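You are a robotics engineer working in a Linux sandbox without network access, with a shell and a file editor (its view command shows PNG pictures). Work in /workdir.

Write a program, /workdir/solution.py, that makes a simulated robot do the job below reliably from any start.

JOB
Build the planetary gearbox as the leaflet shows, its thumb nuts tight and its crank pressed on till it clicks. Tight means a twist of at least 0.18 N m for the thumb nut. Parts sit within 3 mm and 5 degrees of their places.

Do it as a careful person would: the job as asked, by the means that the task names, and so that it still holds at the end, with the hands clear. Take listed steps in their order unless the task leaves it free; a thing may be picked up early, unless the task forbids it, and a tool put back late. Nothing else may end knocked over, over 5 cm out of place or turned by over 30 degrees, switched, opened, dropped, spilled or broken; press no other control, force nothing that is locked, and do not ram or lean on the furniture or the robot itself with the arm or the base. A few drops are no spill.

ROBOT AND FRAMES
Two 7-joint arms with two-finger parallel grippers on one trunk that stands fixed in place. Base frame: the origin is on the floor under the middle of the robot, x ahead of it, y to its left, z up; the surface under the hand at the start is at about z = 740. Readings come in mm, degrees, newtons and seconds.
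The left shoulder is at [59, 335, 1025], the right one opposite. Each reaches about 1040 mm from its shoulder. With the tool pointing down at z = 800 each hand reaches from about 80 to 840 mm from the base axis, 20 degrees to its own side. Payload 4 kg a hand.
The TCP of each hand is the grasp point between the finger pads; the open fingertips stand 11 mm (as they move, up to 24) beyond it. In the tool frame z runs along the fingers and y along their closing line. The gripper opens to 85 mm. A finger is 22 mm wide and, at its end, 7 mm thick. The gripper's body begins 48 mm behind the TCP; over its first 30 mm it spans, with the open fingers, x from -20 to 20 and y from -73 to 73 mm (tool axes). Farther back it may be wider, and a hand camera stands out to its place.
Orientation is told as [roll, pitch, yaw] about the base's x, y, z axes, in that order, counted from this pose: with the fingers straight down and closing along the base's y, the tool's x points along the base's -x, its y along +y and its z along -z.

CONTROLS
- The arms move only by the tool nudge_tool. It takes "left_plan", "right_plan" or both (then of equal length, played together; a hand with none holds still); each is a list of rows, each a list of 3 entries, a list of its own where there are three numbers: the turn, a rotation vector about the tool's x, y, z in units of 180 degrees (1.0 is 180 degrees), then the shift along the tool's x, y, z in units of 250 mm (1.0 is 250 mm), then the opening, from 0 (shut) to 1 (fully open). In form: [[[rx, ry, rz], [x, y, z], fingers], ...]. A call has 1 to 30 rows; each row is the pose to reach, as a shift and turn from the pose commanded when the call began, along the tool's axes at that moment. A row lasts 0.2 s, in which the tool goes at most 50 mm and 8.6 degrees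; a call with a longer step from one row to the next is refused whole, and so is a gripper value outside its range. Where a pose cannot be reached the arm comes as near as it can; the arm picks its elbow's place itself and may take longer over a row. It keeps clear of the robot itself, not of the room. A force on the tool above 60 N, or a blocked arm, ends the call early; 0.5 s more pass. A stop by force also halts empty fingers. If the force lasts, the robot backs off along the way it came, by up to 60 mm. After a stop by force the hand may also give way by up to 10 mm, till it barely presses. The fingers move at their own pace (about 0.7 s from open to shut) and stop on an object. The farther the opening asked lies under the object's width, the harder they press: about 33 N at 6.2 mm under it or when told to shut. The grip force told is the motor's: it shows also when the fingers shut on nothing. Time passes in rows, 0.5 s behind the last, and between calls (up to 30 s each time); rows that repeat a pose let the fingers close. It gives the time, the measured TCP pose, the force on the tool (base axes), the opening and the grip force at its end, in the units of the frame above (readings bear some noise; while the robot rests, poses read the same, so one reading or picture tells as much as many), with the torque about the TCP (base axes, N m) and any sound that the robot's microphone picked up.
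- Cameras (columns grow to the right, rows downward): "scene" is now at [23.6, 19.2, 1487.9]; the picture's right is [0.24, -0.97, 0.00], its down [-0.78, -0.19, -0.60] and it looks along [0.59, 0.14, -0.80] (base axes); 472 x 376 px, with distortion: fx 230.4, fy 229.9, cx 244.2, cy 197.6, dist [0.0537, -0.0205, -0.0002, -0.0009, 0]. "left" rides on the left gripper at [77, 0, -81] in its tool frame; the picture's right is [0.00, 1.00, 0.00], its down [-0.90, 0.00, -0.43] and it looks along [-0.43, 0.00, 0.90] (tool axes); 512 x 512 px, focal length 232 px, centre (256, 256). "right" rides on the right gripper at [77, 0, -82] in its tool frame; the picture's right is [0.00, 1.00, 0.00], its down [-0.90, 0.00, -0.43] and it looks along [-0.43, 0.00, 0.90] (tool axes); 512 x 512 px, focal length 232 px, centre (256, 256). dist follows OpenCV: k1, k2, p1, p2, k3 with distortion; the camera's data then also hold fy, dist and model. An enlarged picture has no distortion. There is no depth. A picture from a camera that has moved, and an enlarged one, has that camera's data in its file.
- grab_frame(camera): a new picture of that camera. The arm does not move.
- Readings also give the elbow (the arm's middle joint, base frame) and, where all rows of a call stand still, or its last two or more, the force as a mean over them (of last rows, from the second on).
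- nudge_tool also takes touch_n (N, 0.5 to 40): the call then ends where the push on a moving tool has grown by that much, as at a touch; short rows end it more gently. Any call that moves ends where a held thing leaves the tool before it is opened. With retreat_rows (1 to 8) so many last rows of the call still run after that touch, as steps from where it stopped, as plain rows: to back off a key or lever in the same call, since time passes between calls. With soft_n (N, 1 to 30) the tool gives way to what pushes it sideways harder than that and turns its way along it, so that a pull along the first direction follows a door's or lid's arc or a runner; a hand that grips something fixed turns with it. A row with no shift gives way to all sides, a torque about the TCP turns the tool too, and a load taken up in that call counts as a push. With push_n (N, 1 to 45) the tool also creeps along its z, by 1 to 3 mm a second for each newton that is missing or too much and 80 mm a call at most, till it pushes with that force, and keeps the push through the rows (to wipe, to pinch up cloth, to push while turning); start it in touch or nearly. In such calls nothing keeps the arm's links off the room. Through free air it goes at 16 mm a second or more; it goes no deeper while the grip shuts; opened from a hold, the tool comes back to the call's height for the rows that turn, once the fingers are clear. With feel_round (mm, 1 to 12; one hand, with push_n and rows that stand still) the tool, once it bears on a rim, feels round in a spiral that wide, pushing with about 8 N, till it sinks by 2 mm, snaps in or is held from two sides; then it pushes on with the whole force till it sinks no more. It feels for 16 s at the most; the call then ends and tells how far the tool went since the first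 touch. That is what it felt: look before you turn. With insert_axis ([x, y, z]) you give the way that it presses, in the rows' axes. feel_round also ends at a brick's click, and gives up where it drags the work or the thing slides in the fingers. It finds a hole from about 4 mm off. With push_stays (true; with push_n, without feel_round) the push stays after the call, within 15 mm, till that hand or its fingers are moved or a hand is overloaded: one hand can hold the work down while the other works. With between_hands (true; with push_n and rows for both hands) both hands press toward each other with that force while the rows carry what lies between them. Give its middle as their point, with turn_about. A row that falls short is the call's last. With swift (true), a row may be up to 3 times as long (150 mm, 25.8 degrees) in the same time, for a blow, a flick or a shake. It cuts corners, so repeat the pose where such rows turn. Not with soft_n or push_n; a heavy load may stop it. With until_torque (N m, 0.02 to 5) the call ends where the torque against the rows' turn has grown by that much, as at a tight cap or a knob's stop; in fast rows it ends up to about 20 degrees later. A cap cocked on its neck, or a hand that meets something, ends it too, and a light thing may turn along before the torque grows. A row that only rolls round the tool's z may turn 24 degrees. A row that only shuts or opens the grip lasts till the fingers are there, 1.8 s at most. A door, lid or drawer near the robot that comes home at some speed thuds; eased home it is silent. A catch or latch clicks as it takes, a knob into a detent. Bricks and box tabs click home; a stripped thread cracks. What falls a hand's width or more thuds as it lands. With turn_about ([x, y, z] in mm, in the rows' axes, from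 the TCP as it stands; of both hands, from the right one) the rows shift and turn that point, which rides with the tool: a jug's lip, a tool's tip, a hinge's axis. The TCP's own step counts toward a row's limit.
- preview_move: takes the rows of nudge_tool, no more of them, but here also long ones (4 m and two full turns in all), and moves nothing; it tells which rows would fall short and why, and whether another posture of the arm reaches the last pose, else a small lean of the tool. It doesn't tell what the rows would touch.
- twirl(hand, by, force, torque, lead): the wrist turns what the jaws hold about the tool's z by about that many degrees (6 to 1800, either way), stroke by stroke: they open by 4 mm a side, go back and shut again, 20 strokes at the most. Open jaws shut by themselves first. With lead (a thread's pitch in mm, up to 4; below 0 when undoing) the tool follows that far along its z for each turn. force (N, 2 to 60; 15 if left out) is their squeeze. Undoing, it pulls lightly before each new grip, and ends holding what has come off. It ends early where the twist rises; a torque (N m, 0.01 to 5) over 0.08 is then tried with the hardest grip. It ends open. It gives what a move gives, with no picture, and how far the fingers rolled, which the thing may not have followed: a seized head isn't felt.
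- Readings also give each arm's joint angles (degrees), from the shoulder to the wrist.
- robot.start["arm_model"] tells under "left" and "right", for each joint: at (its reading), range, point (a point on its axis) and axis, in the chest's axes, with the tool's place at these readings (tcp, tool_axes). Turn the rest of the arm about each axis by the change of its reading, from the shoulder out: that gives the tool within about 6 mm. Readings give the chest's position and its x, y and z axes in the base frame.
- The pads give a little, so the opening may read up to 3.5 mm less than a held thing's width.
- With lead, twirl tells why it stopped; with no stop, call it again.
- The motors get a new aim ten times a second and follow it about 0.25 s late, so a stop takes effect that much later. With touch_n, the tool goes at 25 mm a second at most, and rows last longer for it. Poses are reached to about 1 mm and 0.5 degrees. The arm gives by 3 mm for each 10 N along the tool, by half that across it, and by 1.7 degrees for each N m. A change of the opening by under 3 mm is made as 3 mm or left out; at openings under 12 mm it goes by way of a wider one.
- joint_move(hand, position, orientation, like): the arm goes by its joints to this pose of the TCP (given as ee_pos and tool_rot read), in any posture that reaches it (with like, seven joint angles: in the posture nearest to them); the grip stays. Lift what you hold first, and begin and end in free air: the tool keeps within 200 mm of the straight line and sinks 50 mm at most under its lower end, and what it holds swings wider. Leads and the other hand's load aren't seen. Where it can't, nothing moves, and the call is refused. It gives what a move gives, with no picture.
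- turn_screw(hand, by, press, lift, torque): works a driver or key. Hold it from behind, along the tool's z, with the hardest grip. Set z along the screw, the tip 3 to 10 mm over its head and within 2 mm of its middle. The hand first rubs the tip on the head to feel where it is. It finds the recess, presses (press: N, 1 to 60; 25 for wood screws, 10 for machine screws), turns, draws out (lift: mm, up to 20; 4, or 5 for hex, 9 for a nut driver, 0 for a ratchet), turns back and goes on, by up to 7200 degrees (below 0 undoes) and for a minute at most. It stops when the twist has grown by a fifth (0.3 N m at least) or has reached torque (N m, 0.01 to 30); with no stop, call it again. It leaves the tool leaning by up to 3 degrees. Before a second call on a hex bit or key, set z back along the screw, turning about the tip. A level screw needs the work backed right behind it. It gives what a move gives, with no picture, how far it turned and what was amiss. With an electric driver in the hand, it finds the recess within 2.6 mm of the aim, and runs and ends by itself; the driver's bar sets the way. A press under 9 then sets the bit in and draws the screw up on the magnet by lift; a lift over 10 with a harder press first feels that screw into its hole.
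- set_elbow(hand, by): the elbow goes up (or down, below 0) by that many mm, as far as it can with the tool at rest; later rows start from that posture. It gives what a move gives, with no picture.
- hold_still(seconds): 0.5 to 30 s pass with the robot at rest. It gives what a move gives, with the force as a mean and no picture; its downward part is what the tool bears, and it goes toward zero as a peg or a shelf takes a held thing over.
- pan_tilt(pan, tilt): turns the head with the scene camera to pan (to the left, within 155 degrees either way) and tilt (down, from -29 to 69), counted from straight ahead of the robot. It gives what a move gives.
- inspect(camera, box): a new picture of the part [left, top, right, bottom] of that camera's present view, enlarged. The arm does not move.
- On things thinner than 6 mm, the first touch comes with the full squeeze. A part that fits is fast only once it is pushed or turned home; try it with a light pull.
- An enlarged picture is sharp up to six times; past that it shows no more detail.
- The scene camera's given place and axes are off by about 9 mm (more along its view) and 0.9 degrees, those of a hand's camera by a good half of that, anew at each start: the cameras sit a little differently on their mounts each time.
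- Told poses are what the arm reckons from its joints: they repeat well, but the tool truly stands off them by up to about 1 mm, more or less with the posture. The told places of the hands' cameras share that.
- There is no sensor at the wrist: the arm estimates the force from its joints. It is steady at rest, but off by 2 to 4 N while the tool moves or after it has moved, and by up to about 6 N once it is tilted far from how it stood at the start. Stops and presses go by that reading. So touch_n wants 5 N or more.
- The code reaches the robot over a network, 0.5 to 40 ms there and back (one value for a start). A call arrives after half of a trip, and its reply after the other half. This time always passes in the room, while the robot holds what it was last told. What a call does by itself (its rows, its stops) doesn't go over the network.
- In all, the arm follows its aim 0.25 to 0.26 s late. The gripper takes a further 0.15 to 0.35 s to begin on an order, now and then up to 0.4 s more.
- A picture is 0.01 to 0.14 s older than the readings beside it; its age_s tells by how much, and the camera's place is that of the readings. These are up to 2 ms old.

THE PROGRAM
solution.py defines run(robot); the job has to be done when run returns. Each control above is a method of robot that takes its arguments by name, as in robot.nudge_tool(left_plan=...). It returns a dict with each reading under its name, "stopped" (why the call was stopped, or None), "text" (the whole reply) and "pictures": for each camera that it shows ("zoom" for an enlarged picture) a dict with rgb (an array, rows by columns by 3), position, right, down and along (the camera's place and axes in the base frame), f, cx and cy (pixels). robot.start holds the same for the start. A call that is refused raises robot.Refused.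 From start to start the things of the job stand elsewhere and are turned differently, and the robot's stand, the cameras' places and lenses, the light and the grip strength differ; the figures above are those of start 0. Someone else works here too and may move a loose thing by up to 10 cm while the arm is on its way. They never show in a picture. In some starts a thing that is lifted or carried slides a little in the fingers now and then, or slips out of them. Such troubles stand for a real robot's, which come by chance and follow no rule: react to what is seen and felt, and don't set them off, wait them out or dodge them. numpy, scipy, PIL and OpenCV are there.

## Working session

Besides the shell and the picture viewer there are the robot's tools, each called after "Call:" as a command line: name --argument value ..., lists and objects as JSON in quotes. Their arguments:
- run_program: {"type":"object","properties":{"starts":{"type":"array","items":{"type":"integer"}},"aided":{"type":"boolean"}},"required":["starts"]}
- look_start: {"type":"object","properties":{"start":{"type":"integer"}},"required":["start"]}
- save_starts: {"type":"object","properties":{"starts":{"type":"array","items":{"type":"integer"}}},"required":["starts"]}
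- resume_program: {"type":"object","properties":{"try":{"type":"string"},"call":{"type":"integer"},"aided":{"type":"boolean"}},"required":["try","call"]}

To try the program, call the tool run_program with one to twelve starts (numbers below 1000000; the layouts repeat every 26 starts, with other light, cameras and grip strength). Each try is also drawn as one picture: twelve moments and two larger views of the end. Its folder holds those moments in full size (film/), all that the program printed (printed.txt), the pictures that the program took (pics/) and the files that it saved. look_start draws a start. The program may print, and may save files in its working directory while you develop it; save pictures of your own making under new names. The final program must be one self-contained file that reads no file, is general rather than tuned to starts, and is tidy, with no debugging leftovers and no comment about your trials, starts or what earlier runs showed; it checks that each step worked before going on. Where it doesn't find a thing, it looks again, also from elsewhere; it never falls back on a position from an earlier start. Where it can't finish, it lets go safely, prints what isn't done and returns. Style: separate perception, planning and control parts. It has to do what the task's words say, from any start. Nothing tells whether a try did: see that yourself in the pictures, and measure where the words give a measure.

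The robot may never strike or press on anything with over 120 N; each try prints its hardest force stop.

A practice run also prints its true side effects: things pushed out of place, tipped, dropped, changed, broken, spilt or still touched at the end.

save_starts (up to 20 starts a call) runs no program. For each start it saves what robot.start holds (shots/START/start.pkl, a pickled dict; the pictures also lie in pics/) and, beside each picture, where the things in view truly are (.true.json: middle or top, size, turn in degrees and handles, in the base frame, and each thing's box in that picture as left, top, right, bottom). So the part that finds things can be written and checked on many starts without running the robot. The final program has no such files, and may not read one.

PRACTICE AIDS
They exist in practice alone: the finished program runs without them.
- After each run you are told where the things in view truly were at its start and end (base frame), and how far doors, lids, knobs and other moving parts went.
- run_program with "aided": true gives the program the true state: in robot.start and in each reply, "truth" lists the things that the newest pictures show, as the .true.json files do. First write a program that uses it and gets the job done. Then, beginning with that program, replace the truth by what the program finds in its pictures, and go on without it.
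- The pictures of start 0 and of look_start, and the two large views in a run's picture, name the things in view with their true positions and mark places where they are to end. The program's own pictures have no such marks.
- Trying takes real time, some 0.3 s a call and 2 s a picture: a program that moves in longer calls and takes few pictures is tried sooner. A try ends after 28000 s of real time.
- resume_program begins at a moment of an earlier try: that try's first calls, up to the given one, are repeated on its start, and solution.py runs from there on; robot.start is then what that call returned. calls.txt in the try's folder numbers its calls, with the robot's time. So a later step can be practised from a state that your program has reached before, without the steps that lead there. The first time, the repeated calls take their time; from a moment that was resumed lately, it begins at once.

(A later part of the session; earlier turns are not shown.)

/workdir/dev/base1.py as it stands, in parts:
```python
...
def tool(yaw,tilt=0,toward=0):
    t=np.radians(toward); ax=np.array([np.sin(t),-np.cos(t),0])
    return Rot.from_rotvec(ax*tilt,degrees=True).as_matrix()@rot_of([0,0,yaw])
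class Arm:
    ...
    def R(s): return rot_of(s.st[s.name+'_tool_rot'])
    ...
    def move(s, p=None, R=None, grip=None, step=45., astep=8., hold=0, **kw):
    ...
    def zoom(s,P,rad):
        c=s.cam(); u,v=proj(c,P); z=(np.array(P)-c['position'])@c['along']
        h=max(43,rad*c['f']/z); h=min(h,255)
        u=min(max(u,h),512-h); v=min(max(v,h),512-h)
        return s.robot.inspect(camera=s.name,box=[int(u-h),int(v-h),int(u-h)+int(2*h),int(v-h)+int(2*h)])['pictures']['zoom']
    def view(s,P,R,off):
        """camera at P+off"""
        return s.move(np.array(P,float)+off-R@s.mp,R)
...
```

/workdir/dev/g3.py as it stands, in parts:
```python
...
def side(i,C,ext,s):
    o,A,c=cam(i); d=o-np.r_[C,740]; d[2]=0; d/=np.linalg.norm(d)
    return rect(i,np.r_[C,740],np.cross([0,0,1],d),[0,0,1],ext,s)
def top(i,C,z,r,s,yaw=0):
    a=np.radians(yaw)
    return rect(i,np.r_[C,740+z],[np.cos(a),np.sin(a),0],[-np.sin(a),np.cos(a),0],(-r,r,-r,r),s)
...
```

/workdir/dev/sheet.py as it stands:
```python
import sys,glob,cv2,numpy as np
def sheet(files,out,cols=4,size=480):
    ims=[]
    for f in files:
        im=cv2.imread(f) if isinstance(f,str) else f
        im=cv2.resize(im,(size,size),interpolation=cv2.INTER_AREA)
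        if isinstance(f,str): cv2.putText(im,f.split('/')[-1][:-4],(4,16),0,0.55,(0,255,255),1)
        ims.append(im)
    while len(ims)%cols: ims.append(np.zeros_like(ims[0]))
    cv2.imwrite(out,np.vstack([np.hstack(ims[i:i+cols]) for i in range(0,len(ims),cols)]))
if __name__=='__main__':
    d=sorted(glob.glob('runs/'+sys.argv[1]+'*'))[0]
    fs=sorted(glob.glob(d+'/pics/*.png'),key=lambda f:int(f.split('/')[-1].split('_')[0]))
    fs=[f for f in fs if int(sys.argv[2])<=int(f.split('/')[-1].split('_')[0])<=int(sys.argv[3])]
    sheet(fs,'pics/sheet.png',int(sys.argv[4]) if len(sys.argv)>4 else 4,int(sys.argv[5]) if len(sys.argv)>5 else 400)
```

View /workdir/pics/sheet.png

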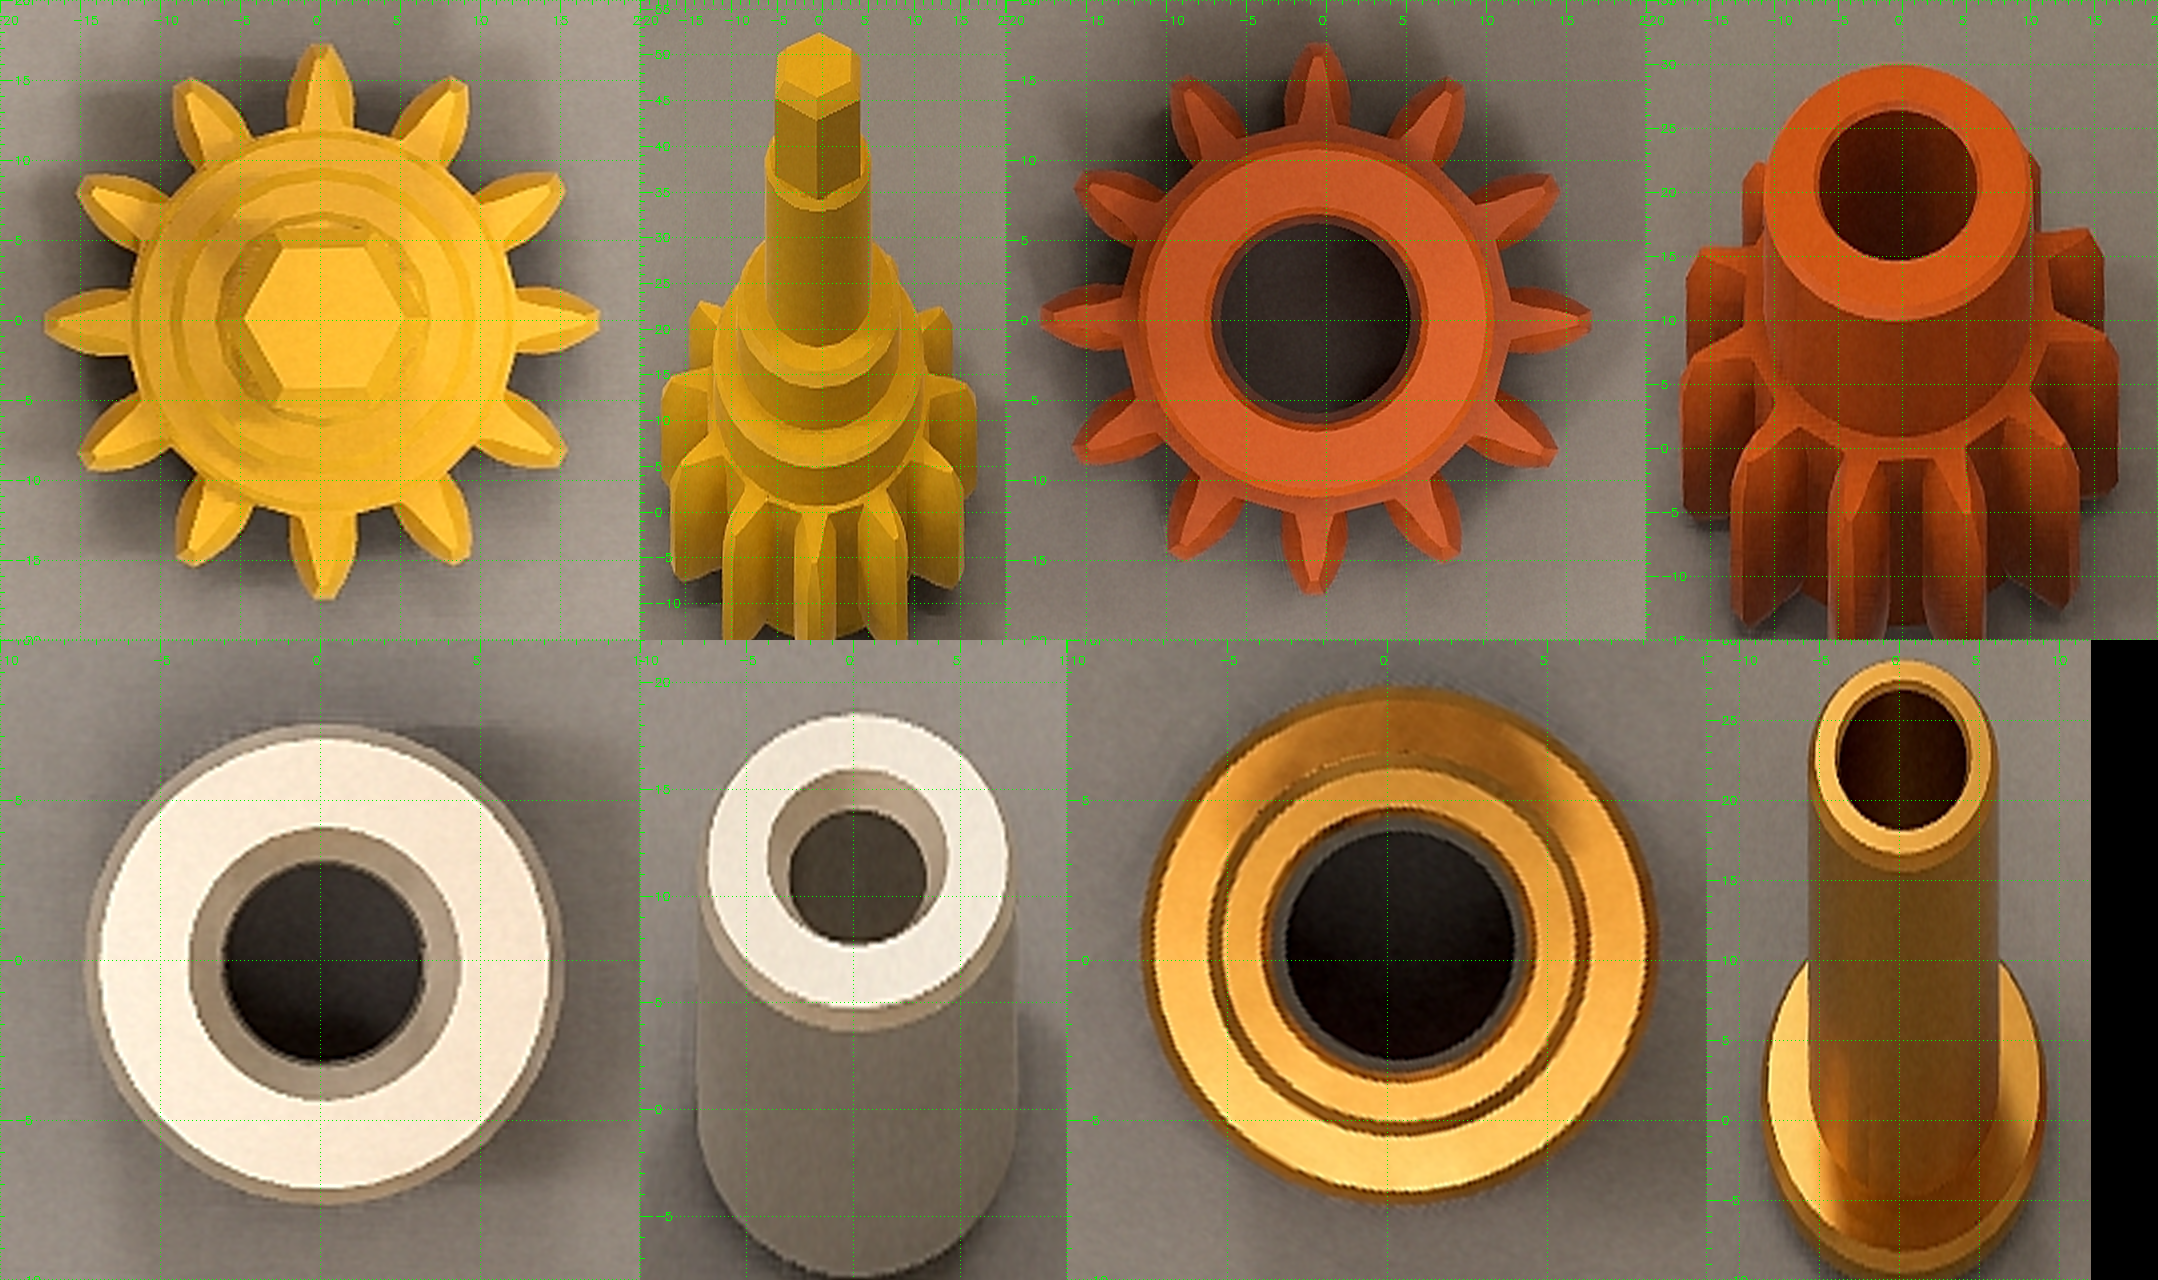

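```bash
cd /workdir; cat > dev/g4.py <<'E'
import sys; sys.path.insert(0,'dev')
from g3 import *
row1=[top(22,[601.3,514],10,45,8,92),top(25,[600,355],27,75,4.8,-98),top(31,[774,333],8,75,4.8,-70)]
row2=[top(28,[645.3,132.5],8,85,4.236,-80),side(29,[645.3,132.5],(-20,20,-10,50),12),side(23,[601.3,514],(-45,45,-25,65),8)]
H=lambda r:np.hstack([np.pad(i[:720],((0,720-min(720,i.shape[0])),(0,0),(0,0))) for i in r])
a,b=H(row1),H(row2); w=max(a.shape[1],b.shape[1])
cv2.imwrite('pics/sheet.png',np.vstack([np.pad(k,((0,0),(0,w-k.shape[1]),(0,0))) for k in (a,b)]))
E
python3 dev/g4.py
```

```text
(no output)
```

View /workdir/pics/sheet.png

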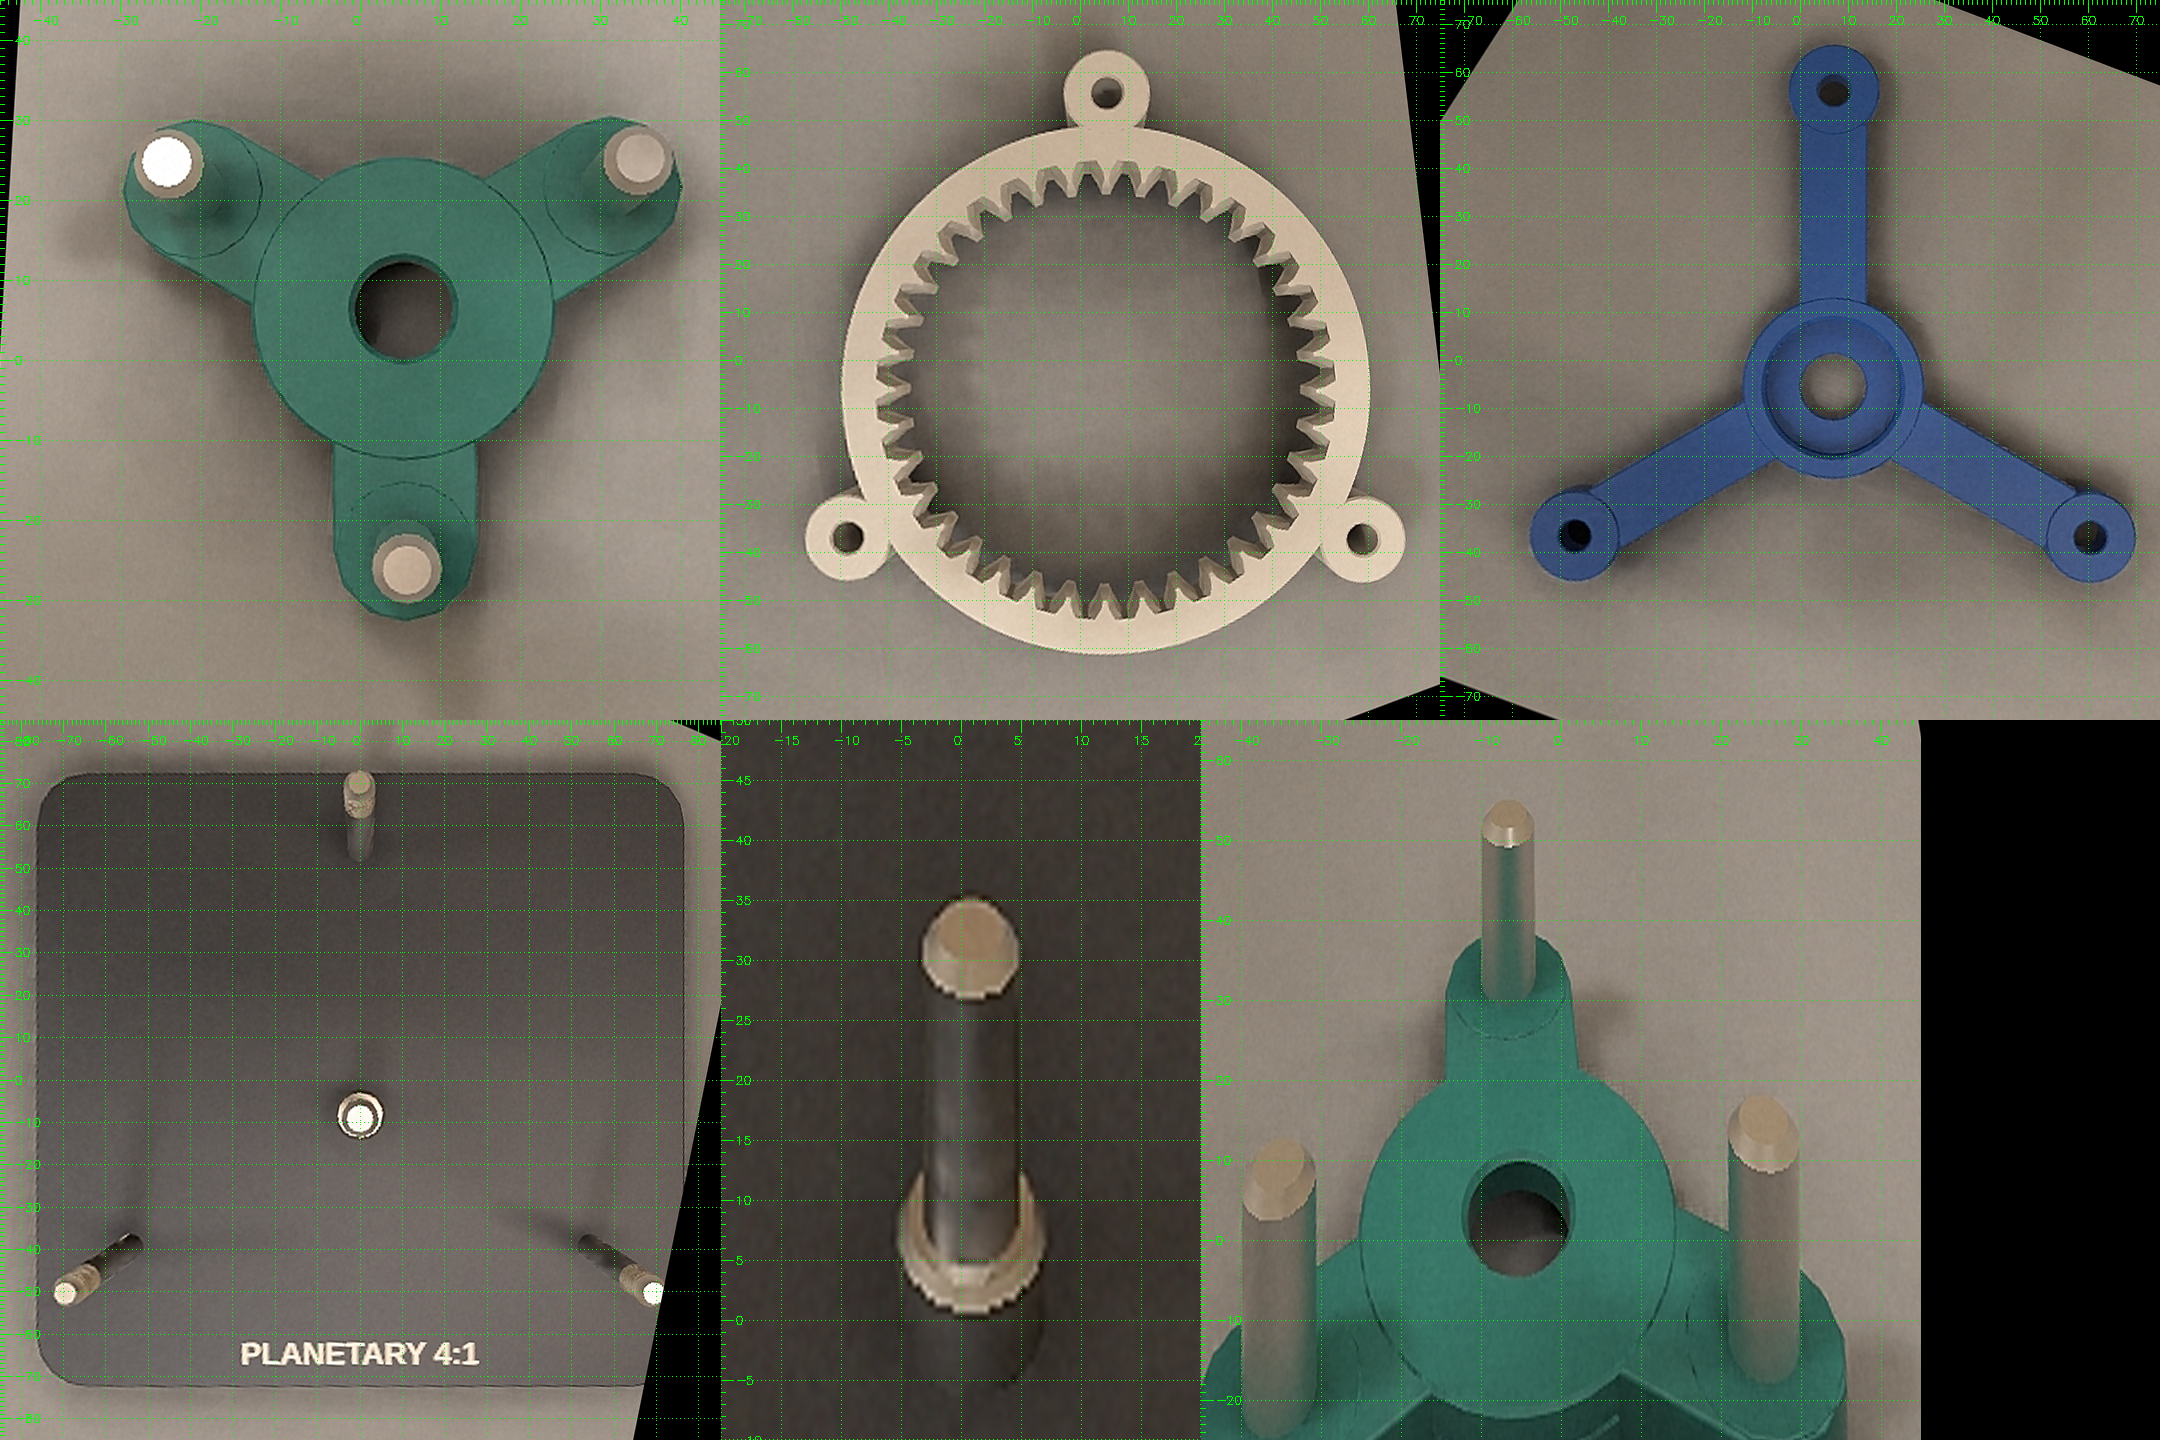

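```bash
cd /workdir
cat dev/base1.py > solution.py; cat >> solution.py <<'E'
def run(robot):
    st = dict(robot.start)
    L = Arm(robot,'left',st); R = Arm(robot,'right',st)
    out=[]
    R.move([350,-500,1060],tool(-90) if 0 else None)
    def station(a,x,y):
        Rt=tool(180,15,0)
        a.view([x,y,740],Rt,[0,0,370])
        c=robot.inspect(camera=a.name,box=[106,0,406,300])['pictures']['zoom']
        out.append((a.name,c,a.p,a.R)); print(a.name,a.p,st[a.name+'_joint angles'],st[a.name+'_elbow'])
    L.move([450,300,1060],tool(90)); L.move([450,400,1060],tool(180))
    for x,y in ((420,450),(720,450),(720,130),(420,130)): station(L,x,y)
    L.move([330,560,1060],tool(220))
    R.move([400,-400,1060],tool(90)); R.move([400,-300,1060],tool(180))
    for x,y in ((420,-210),(720,-210)): station(R,x,y)
    pickle.dump(dict(out=out,mount={a.name:(a.mp,a.mR) for a in (L,R)}),open('survey.pkl','wb'))
E
```

```text
(no output)
```

Call:
run_program --starts '[2,4,5,7,10,12]' --aided true

```text
start 2: the program ran to its end; ended at 27 s after 18 calls; force stops 0; side effects: none; picture: runs/009_start2/film.png
truly, at the start (base frame, mm): gearbox base middle [567.0, 151.0, 772.0], turned -174.0 degrees; large bearing middle [706.0, 201.0, 744.0], turned 100.0 degrees; large bearing middle [612.0, -233.0, 744.0], turned -135.0 degrees; planet carrier middle [566.0, 472.0, 758.0], turned 21.0 degrees; brass bush middle [492.0, -68.0, 751.0], turned 160.0 degrees; planet gear middle [365.0, -236.0, 750.0], turned 95.0 degrees; brass bush middle [689.0, 259.0, 751.0], turned 114.0 degrees; planet gear middle [833.0, -124.0, 750.0], turned 157.0 degrees; brass bush middle [699.0, -148.0, 751.0], turned -6.0 degrees; planet gear middle [564.0,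 -162.0, 750.0], turned 134.0 degrees; sun gear middle [751.0, 134.0, 764.0], turned -53.0 degrees; ring gear middle [470.0, 328.0, 754.0], turned 171.0 degrees; spacer middle [680.0, 122.0, 746.0], turned 117.0 degrees; spacer middle [590.0, -66.0, 746.0], turned -148.0 degrees; spacer middle [730.0, 58.0, 746.0], turned -67.0 degrees; top bridge middle [700.0, 402.0, 744.0], turned 102.0 degrees
truly, at the end (base frame, mm): gearbox base middle [567.0, 151.0, 772.0], turned -174.0 degrees; large bearing middle [706.0, 201.0, 744.0], turned 100.0 degrees; large bearing middle [612.0, -233.0, 744.0], turned -135.0 degrees; planet carrier middle [566.0, 472.0, 758.0], turned 21.0 degrees; brass bush middle [492.0, -68.0, 751.0], turned 160.0 degrees; planet gear middle [365.0, -236.0, 750.0], turned 95.0 degrees; brass bush middle [689.0, 259.0, 751.0], turned 114.0 degrees; planet gear middle [833.0, -124.0, 750.0], turned 157.0 degrees; brass bush middle [699.0, -148.0, 751.0], turned -6.0 degrees; planet gear middle [564.0, -162.0, 750.0], turned 134.0 degrees; sun gear middle [751.0, 134.0, 764.0], turned -53.0 degrees; ring gear middle [470.0, 328.0, 754.0], turned 171.0 degrees; spacer middle [680.0, 122.0, 746.0], turned 117.0 degrees; spacer middle [590.0, -66.0, 746.0], turned -148.0 degrees; spacer middle [730.0, 58.0, 746.0], turned -67.0 degrees; top bridge middle [700.0, 402.0, 744.0], turned 102.0 degrees
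left [ 367.4  450.  1011. ] [-22.6, -3.9, 5.3, 119.4, -8.6, 51.3, 32.5] [31.9, 324.0, 1445.0]
left [ 666.4  451.5 1012.1] [-11.8, 33.4, 2.4, 68.6, -5.4, 63.4, 15.5] [285.8, 382.9, 1376.1]
left [ 667.5  131.7 1011.7] [22.7, 36.8, 4.5, 62.5, 2.6, 66.5, -20.2] [294.9, 237.0, 1361.0]
left [ 368.2  130.3 1011.4] [41.0, 2.6, -0.1, 112.9, 12.4, 53.7, -47.4] [78.1, 321.9, 1444.9]
  ! None [ 400. -400. 1060.] [ 376.3 -444.6 1059.4]
  ! None [ 400. -300. 1060.] [ 376.2 -443.  1059.3]
  ! None [ 366.36 -209.87 1010.98] [ 375.8 -441.  1058.5]
right [ 375.8 -441.  1058.5] [-62.6, 63.2, -127.0, 99.1, 53.8, 117.3, 175.6] [218.1, -668.1, 1219.2]
  ! None [ 666.36 -209.87 1010.98] [ 376.5 -438.8 1058.2]
right [ 376.5 -438.8 1058.2] [-62.3, 63.1, -126.8, 99.1, 53.7, 117.2, 175.4] [219.1, -667.0, 1220.0]

start 4: the program ran to its end; ended at 25 s after 18 calls; force stops 0; side effects: none; picture: runs/009_start4/film.png
truly, at the start (base frame, mm): gearbox base middle [582.0, 195.0, 772.0], turned 83.0 degrees; large bearing middle [650.0, -64.0, 744.0], turned 35.0 degrees; large bearing middle [568.0, -45.0, 744.0], turned 57.0 degrees; planet carrier middle [640.0, 539.0, 758.0], turned -75.0 degrees; brass bush middle [567.0, 13.0, 751.0], turned -83.0 degrees; planet gear middle [749.0, 156.0, 750.0], turned -123.0 degrees; brass bush middle [781.0, 225.0, 751.0], turned 156.0 degrees; planet gear middle [638.0, -141.0, 750.0], turned 172.0 degrees; brass bush middle [943.0, -84.0, 751.0], turned 135.0 degrees; planet gear middle [704.0, 25.0, 750.0], turned 33.0 degrees; sun gear middle [829.0, -91.0, 764.0], turned 138.0 degrees; ring gear middle [495.0, 404.0, 754.0], turned 76.0 degrees; spacer middle [621.0, -17.0, 746.0], turned -131.0 degrees; spacer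 middle [509.0, -42.0, 746.0], turned 162.0 degrees; spacer middle [440.0, 7.0, 746.0], turned 89.0 degrees; top bridge middle [707.0, 387.0, 744.0], turned -179.0 degrees
truly, at the end (base frame, mm): gearbox base middle [582.0, 195.0, 772.0], turned 83.0 degrees; large bearing middle [650.0, -64.0, 744.0], turned 35.0 degrees; large bearing middle [568.0, -45.0, 744.0], turned 57.0 degrees; planet carrier middle [640.0, 539.0, 758.0], turned -75.0 degrees; brass bush middle [567.0, 13.0, 751.0], turned -83.0 degrees; planet gear middle [749.0, 156.0, 750.0], turned -123.0 degrees; brass bush middle [781.0, 225.0, 751.0], turned 156.0 degrees; planet gear middle [638.0, -141.0, 750.0], turned 172.0 degrees; brass bush middle [943.0, -84.0, 751.0], turned 135.0 degrees; planet gear middle [704.0, 25.0, 750.0], turned 33.0 degrees; sun gear middle [829.0, -91.0, 764.0], turned 138.0 degrees; ring gear middle [495.0, 404.0, 754.0], turned 76.0 degrees; spacer middle [621.0, -17.0, 746.0], turned -131.0 degrees; spacer middle [509.0, -42.0, 746.0], turned 162.0 degrees; spacer middle [440.0, 7.0, 746.0], turned 89.0 degrees; top bridge middle [707.0, 387.0, 744.0], turned -179.0 degrees
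left [ 367.3  451.3 1010.6] [-34.5, -3.4, -5.5, 118.9, -9.9, 51.8, 34.5] [36.0, 319.9, 1445.2]
left [ 666.9  450.7 1011.6] [-17.0, 34.0, -7.2, 68.0, 1.0, 63.6, 11.4] [282.8, 404.1, 1373.9]
left [ 667.8  131.1 1011.3] [18.4, 37.2, -4.0, 62.1, 8.3, 66.9, -23.5] [303.0, 255.0, 1360.0]
left [ 367.9  130.5 1010.8] [32.4, 2.8, -8.8, 112.7, 12.6, 53.7, -47.5] [79.7, 323.9, 1445.0]
  ! None [ 400. -400. 1060.] [ 376.8 -444.  1058.6]
  ! None [ 400. -300. 1060.] [ 376.5 -442.8 1058.9]
  ! None [ 366.45 -210.28 1011.17] [ 376.2 -441.1 1058. ]
right [ 376.2 -441.1 1058. ] [-62.6, 63.3, -126.8, 98.9, 53.7, 117.2, 175.5] [217.9, -669.1, 1219.0]
  ! None [ 666.45 -210.28 1011.17] [ 376.5 -438.8 1057.8]
right [ 376.5 -438.8 1057.8] [-62.3, 63.2, -126.8, 99.0, 53.6, 117.2, 175.7] [220.0, -668.0, 1218.9]

start 5: the program ran to its end; ended at 23 s after 18 calls; force stops 0; side effects: none; picture: runs/009_start5/film.png
truly, at the start (base frame, mm): gearbox base middle [578.0, 95.0, 772.0], turned -86.0 degrees; large bearing middle [744.0, 184.0, 744.0], turned -25.0 degrees; large bearing middle [683.0, -176.0, 744.0], turned 51.0 degrees; planet carrier middle [571.0, 459.0, 758.0], turned -83.0 degrees; brass bush middle [426.0, 91.0, 751.0], turned -54.0 degrees; planet gear middle [427.0, -27.0, 750.0], turned 27.0 degrees; brass bush middle [498.0, -217.0, 751.0], turned 152.0 degrees; planet gear middle [590.0, -136.0, 750.0], turned -104.0 degrees; brass bush middle [573.0, -293.0, 751.0], turned -147.0 degrees; planet gear middle [589.0, -210.0, 750.0], turned -66.0 degrees; sun gear middle [498.0, -63.0, 764.0], turned -141.0 degrees; ring gear middle [554.0, 306.0, 754.0], turned 171.0 degrees; spacer middle [321.0, -126.0, 746.0], turned 84.0 degrees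; spacer middle [720.0, 57.0, 746.0], turned -1.0 degrees; spacer middle [542.0, -115.0, 746.0], turned -144.0 degrees; top bridge middle [738.0, 414.0, 744.0], turned 96.0 degrees
truly, at the end (base frame, mm): gearbox base middle [578.0, 95.0, 772.0], turned -86.0 degrees; large bearing middle [744.0, 184.0, 744.0], turned -25.0 degrees; large bearing middle [683.0, -176.0, 744.0], turned 51.0 degrees; planet carrier middle [571.0, 459.0, 758.0], turned -83.0 degrees; brass bush middle [426.0, 91.0, 751.0], turned -54.0 degrees; planet gear middle [427.0, -27.0, 750.0], turned 27.0 degrees; brass bush middle [498.0, -217.0, 751.0], turned 152.0 degrees; planet gear middle [590.0, -136.0, 750.0], turned -104.0 degrees; brass bush middle [573.0, -293.0, 751.0], turned -147.0 degrees; planet gear middle [589.0, -210.0, 750.0], turned -66.0 degrees; sun gear middle [498.0, -63.0, 764.0], turned -141.0 degrees; ring gear middle [554.0, 306.0, 754.0], turned 171.0 degrees; spacer middle [321.0, -126.0, 746.0], turned 84.0 degrees; spacer middle [720.0, 57.0, 746.0], turned -1.0 degrees; spacer middle [542.0, -115.0, 746.0], turned -144.0 degrees; top bridge middle [738.0, 414.0, 744.0], turned 96.0 degrees
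left [ 367.4  449.8 1011.1] [-8.7, -4.4, 18.3, 119.6, -7.1, 51.3, 31.2] [29.2, 330.9, 1444.1]
left [ 668.1  450.  1010.7] [-4.0, 34.2, 16.7, 68.2, -14.9, 65.0, 21.7] [297.1, 351.8, 1371.9]
left [ 667.9  131.  1010.6] [30.0, 37.5, 19.2, 62.9, -8.2, 66.8, -13.6] [286.1, 206.1, 1358.0]
left [ 368.4  129.7 1011.1] [55.9, 2.3, 15.7, 113.3, 11.2, 53.5, -46.1] [74.9, 318.2, 1445.0]
  ! None [ 400. -400. 1060.] [ 376.3 -444.1 1059.6]
  ! None [ 400. -300. 1060.] [ 376.  -443.1 1058.8]
  ! None [ 366.36 -209.8  1011.15] [ 375.9 -440.5 1058.5]
right [ 375.9 -440.5 1058.5] [-62.5, 63.1, -126.9, 99.1, 53.7, 117.4, 175.4] [218.1, -668.1, 1220.0]
  ! None [ 666.36 -209.8  1011.15] [ 376.5 -439.1 1057.5]
right [ 376.5 -439.1 1057.5] [-62.5, 63.2, -127.1, 99.5, 54.0, 117.0, 175.5] [218.9, -668.0, 1218.9]

start 7: the program ran to its end; ended at 26 s after 18 calls; force stops 0; side effects: none; picture: runs/009_start7/film.png
truly, at the start (base frame, mm): gearbox base middle [421.0, 189.0, 772.0], turned -162.0 degrees; large bearing middle [604.0, 84.0, 744.0], turned 178.0 degrees; large bearing middle [704.0, -186.0, 744.0], turned -129.0 degrees; planet carrier middle [736.0, 176.0, 758.0], turned 16.0 degrees; brass bush middle [546.0, -24.0, 751.0], turned 138.0 degrees; planet gear middle [329.0, -251.0, 750.0], turned 33.0 degrees; brass bush middle [366.0, -187.0, 751.0], turned 0.0 degrees; planet gear middle [520.0, -156.0, 750.0], turned 153.0 degrees; brass bush middle [536.0, 24.0, 751.0], turned -179.0 degrees; planet gear middle [769.0, 58.0, 750.0], turned -39.0 degrees; sun gear middle [689.0, -4.0, 764.0], turned 30.0 degrees; ring gear middle [457.0, 371.0, 754.0], turned -172.0 degrees; spacer middle [773.0, -140.0, 746.0], turned 157.0 degrees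; spacer middle [624.0, 37.0, 746.0], turned -37.0 degrees; spacer middle [538.0, -263.0, 746.0], turned -23.0 degrees; top bridge middle [729.0, 399.0, 744.0], turned 114.0 degrees
truly, at the end (base frame, mm): gearbox base middle [421.0, 189.0, 772.0], turned -162.0 degrees; large bearing middle [604.0, 84.0, 744.0], turned 178.0 degrees; large bearing middle [704.0, -186.0, 744.0], turned -129.0 degrees; planet carrier middle [736.0, 176.0, 758.0], turned 16.0 degrees; brass bush middle [546.0, -24.0, 751.0], turned 138.0 degrees; planet gear middle [329.0, -251.0, 750.0], turned 33.0 degrees; brass bush middle [366.0, -187.0, 751.0], turned 0.0 degrees; planet gear middle [520.0, -156.0, 750.0], turned 153.0 degrees; brass bush middle [536.0, 24.0, 751.0], turned -179.0 degrees; planet gear middle [769.0, 58.0, 750.0], turned -39.0 degrees; sun gear middle [689.0, -4.0, 764.0], turned 30.0 degrees; ring gear middle [457.0, 371.0, 754.0], turned -172.0 degrees; spacer middle [773.0, -140.0, 746.0], turned 157.0 degrees; spacer middle [624.0, 37.0, 746.0], turned -37.0 degrees; spacer middle [538.0, -263.0, 746.0], turned -23.0 degrees; top bridge middle [729.0, 399.0, 744.0], turned 114.0 degrees
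left [ 366.9  449.4 1010.1] [-53.9, -3.6, -24.1, 118.8, -11.2, 51.6, 35.8] [38.0, 310.0, 1445.1]
left [ 666.9  449.6 1011.1] [-25.6, 35.9, -24.5, 67.8, 13.7, 64.3, 2.9] [277.9, 440.7, 1367.0]
left [ 666.4  130.3 1010.8] [10.9, 38.7, -20.4, 61.8, 20.6, 68.6, -31.0] [317.9, 286.1, 1355.1]
left [ 367.2  129.6 1010.1] [15.6, 3.8, -27.1, 112.2, 14.7, 54.2, -49.9] [86.1, 329.1, 1445.0]
  ! None [ 400. -400. 1060.] [ 376.5 -444.3 1058.9]
  ! None [ 400. -300. 1060.] [ 376.3 -443.5 1059. ]
  ! None [ 367.28 -209.81 1011.19] [ 376.  -440.9 1058.5]
right [ 376.  -440.9 1058.5] [-62.6, 63.2, -126.9, 99.0, 53.7, 117.3, 175.7] [218.1, -668.9, 1219.0]
  ! None [ 667.28 -209.81 1011.19] [ 376.6 -439.4 1057.8]
right [ 376.6 -439.4 1057.8] [-62.3, 63.3, -126.9, 99.1, 53.8, 117.2, 175.9] [220.0, -668.0, 1219.0]

start 10: the program ran to its end; ended at 25 s after 18 calls; force stops 0; side effects: none; picture: runs/009_start10/film.png
truly, at the start (base frame, mm): gearbox base middle [457.0, 54.0, 772.0], turned -174.0 degrees; large bearing middle [376.0, -132.0, 744.0], turned -100.0 degrees; large bearing middle [708.0, -227.0, 744.0], turned -90.0 degrees; planet carrier middle [774.0, 391.0, 758.0], turned 56.0 degrees; planet gear middle [628.0, -202.0, 750.0], turned -13.0 degrees; brass bush middle [635.0, 60.0, 751.0], turned -129.0 degrees; planet gear middle [548.0, -162.0, 750.0], turned 128.0 degrees; brass bush middle [676.0, 58.0, 751.0], turned 98.0 degrees; planet gear middle [621.0, -47.0, 750.0], turned 136.0 degrees; sun gear middle [915.0, -219.0, 764.0], turned -29.0 degrees; ring gear middle [491.0, 278.0, 754.0], turned 46.0 degrees; spacer middle [655.0, -287.0, 746.0], turned -106.0 degrees; spacer middle [794.0, -219.0, 746.0], turned -60.0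 degrees; spacer middle [553.0, -224.0, 746.0], turned 157.0 degrees; top bridge middle [688.0, 183.0, 744.0], turned -68.0 degrees; thumb nut middle [768.0, -139.0, 747.0], turned -174.0 degrees
truly, at the end (base frame, mm): gearbox base middle [457.0, 54.0, 772.0], turned -174.0 degrees; large bearing middle [376.0, -132.0, 744.0], turned -100.0 degrees; large bearing middle [708.0, -227.0, 744.0], turned -90.0 degrees; planet carrier middle [774.0, 391.0, 758.0], turned 56.0 degrees; brass bush middle [664.0, -120.0, 751.0], turned 69.0 degrees; planet gear middle [628.0, -202.0, 750.0], turned -13.0 degrees; brass bush middle [635.0, 60.0, 751.0], turned -129.0 degrees; planet gear middle [548.0, -162.0, 750.0], turned 128.0 degrees; brass bush middle [676.0, 58.0, 751.0], turned 98.0 degrees; planet gear middle [621.0, -47.0, 750.0], turned 136.0 degrees; sun gear middle [915.0, -219.0, 764.0], turned -29.0 degrees; ring gear middle [491.0, 278.0, 754.0], turned 46.0 degrees; spacer middle [655.0, -287.0, 746.0], turned -106.0 degrees; spacer middle [794.0, -219.0, 746.0], turned -60.0 degrees; spacer middle [553.0, -224.0, 746.0], turned 157.0 degrees; top bridge middle [688.0, 183.0, 744.0], turned -68.0 degrees
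left [ 367.6  449.6 1010.8] [-24.1, -3.7, 3.7, 119.1, -8.7, 51.7, 32.6] [34.1, 324.0, 1444.9]
left [ 667.5  449.  1011.7] [-12.3, 33.7, 1.0, 68.1, -4.4, 63.7, 14.7] [286.9, 385.0, 1375.1]
left [ 667.3  130.3 1010.4] [22.1, 37.0, 3.2, 62.3, 3.4, 66.6, -20.7] [297.0, 239.1, 1361.1]
left [ 367.8  128.5 1010.9] [39.8, 2.8, -1.5, 112.6, 12.2, 53.8, -47.4] [79.0, 321.0, 1444.9]
  ! None [ 400. -400. 1060.] [ 377.  -445.  1059.3]
  ! None [ 400. -300. 1060.] [ 376.6 -443.  1058.8]
  ! None [ 366.55 -209.84 1011.2 ] [ 376.1 -440.8 1057.8]
right [ 376.1 -440.8 1057.8] [-62.5, 63.3, -127.0, 99.2, 53.9, 117.3, 175.3] [218.8, -668.9, 1218.0]
  ! None [ 666.55 -209.84 1011.2 ] [ 376.7 -439.4 1056.9]
right [ 376.7 -439.4 1056.9] [-62.2, 63.4, -127.0, 99.3, 54.0, 117.3, 175.5] [220.0, -667.9, 1218.1]

start 12: the program ran to its end; ended at 15 s after 18 calls; force stops 0; side effects: none; picture: runs/009_start12/film.png
truly, at the start (base frame, mm): gearbox base middle [612.0, 226.0, 772.0], turned 87.0 degrees; large bearing middle [324.0, -114.0, 744.0], turned -145.0 degrees; large bearing middle [718.0, -40.0, 744.0], turned -93.0 degrees; planet carrier middle [450.0, 449.0, 758.0], turned 107.0 degrees; brass bush middle [547.0, -89.0, 751.0], turned 152.0 degrees; planet gear middle [588.0, -190.0, 750.0], turned -46.0 degrees; brass bush middle [476.0, -88.0, 751.0], turned -129.0 degrees; planet gear middle [654.0, 53.0, 750.0], turned -105.0 degrees; brass bush middle [731.0, 257.0, 751.0], turned 88.0 degrees; planet gear middle [385.0, 74.0, 750.0], turned -159.0 degrees; sun gear middle [515.0, -12.0, 764.0], turned 95.0 degrees; ring gear middle [411.0, 286.0, 754.0], turned 139.0 degrees; spacer middle [382.0, -34.0, 746.0], turned -93.0 degrees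; spacer middle [494.0, -179.0, 746.0], turned 173.0 degrees; spacer middle [426.0, 8.0, 746.0], turned -47.0 degrees; top bridge middle [647.0, 413.0, 744.0], turned -23.0 degrees
truly, at the end (base frame, mm): gearbox base middle [612.0, 226.0, 772.0], turned 87.0 degrees; large bearing middle [324.0, -114.0, 744.0], turned -145.0 degrees; large bearing middle [718.0, -40.0, 744.0], turned -93.0 degrees; planet carrier middle [450.0, 449.0, 758.0], turned 107.0 degrees; brass bush middle [547.0, -89.0, 751.0], turned 152.0 degrees; planet gear middle [588.0, -190.0, 750.0], turned -46.0 degrees; brass bush middle [476.0, -88.0, 751.0], turned -129.0 degrees; planet gear middle [654.0, 53.0, 750.0], turned -105.0 degrees; brass bush middle [731.0, 257.0, 751.0], turned 88.0 degrees; planet gear middle [385.0, 74.0, 750.0], turned -159.0 degrees; sun gear middle [515.0, -12.0, 764.0], turned 95.0 degrees; ring gear middle [411.0, 286.0, 754.0], turned 139.0 degrees; spacer middle [382.0, -34.0, 746.0], turned -93.0 degrees; spacer middle [494.0, -179.0, 746.0], turned 173.0 degrees; spacer middle [426.0, 8.0, 746.0], turned -47.0 degrees; top bridge middle [647.0, 413.0, 744.0], turned -23.0 degrees
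  ! None [ 450.  300. 1060.] [ 463.   316.3 1064.4]
  ! None [ 450.  400. 1060.] [ 462.7  318.  1064.1]
  ! None [ 367.38  450.3  1010.8 ] [ 460.6  319.9 1062.5]
left [ 460.6  319.9 1062.5] [46.9, 59.7, 122.7, 90.9, -55.4, 117.0, -175.3] [321.0, 73.1, 1232.2]
  ! None [ 667.38  450.3  1010.8 ] [ 460.7  320.9 1061.7]
left [ 460.7  320.9 1061.7] [46.8, 59.8, 122.7, 91.1, -55.5, 116.9, -175.5] [321.8, 73.2, 1232.0]
  ! None [ 667.38  130.3  1010.8 ] [ 460.7  320.8 1061.7]
left [ 460.7  320.8 1061.7] [46.8, 59.8, 122.8, 91.1, -55.5, 117.0, -175.6] [321.8, 73.2, 1232.0]
  ! None [ 367.38  130.3  1010.8 ] [ 459.7  320.4 1060.4]
left [ 459.7  320.4 1060.4] [46.6, 59.9, 122.9, 91.5, -55.7, 117.3, -175.6] [323.0, 73.9, 1231.1]
  ! None [ 330.  560. 1060.] [ 458.2  322.7 1059.4]
  ! None [ 400. -400. 1060.] [ 376.2 -443.7 1059.6]
  ! None [ 400. -300. 1060.] [ 375.9 -442.9 1060. ]
  ! None [ 367.41 -210.   1017.4 ] [ 375.5 -440.6 1058.7]
right [ 375.5 -440.6 1058.7] [-62.7, 63.2, -127.0, 99.0, 53.6, 117.3, 175.6] [218.0, -669.0, 1218.9]
  ! None [ 667.41 -210.   1017.4 ] [ 376.7 -439.1 1058. ]
right [ 376.7 -439.1 1058. ] [-62.2, 63.0, -126.7, 99.2, 53.9, 117.2, 175.7] [220.1, -667.0, 1219.9]
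```

```bash
cd /workdir; python3 - <<'E'
import sys,glob; sys.path.insert(0,'dev')
from sheet import sheet
fs=[]
for d in sorted(glob.glob('runs/*'))[-6:]:
    if d.split('start')[1] in ('4','10','12'): fs+=sorted(glob.glob(d+'/pics/*zoom.png'))
sheet(fs,'pics/sheet.png',6,340)
E
```

```text
(no output)
```

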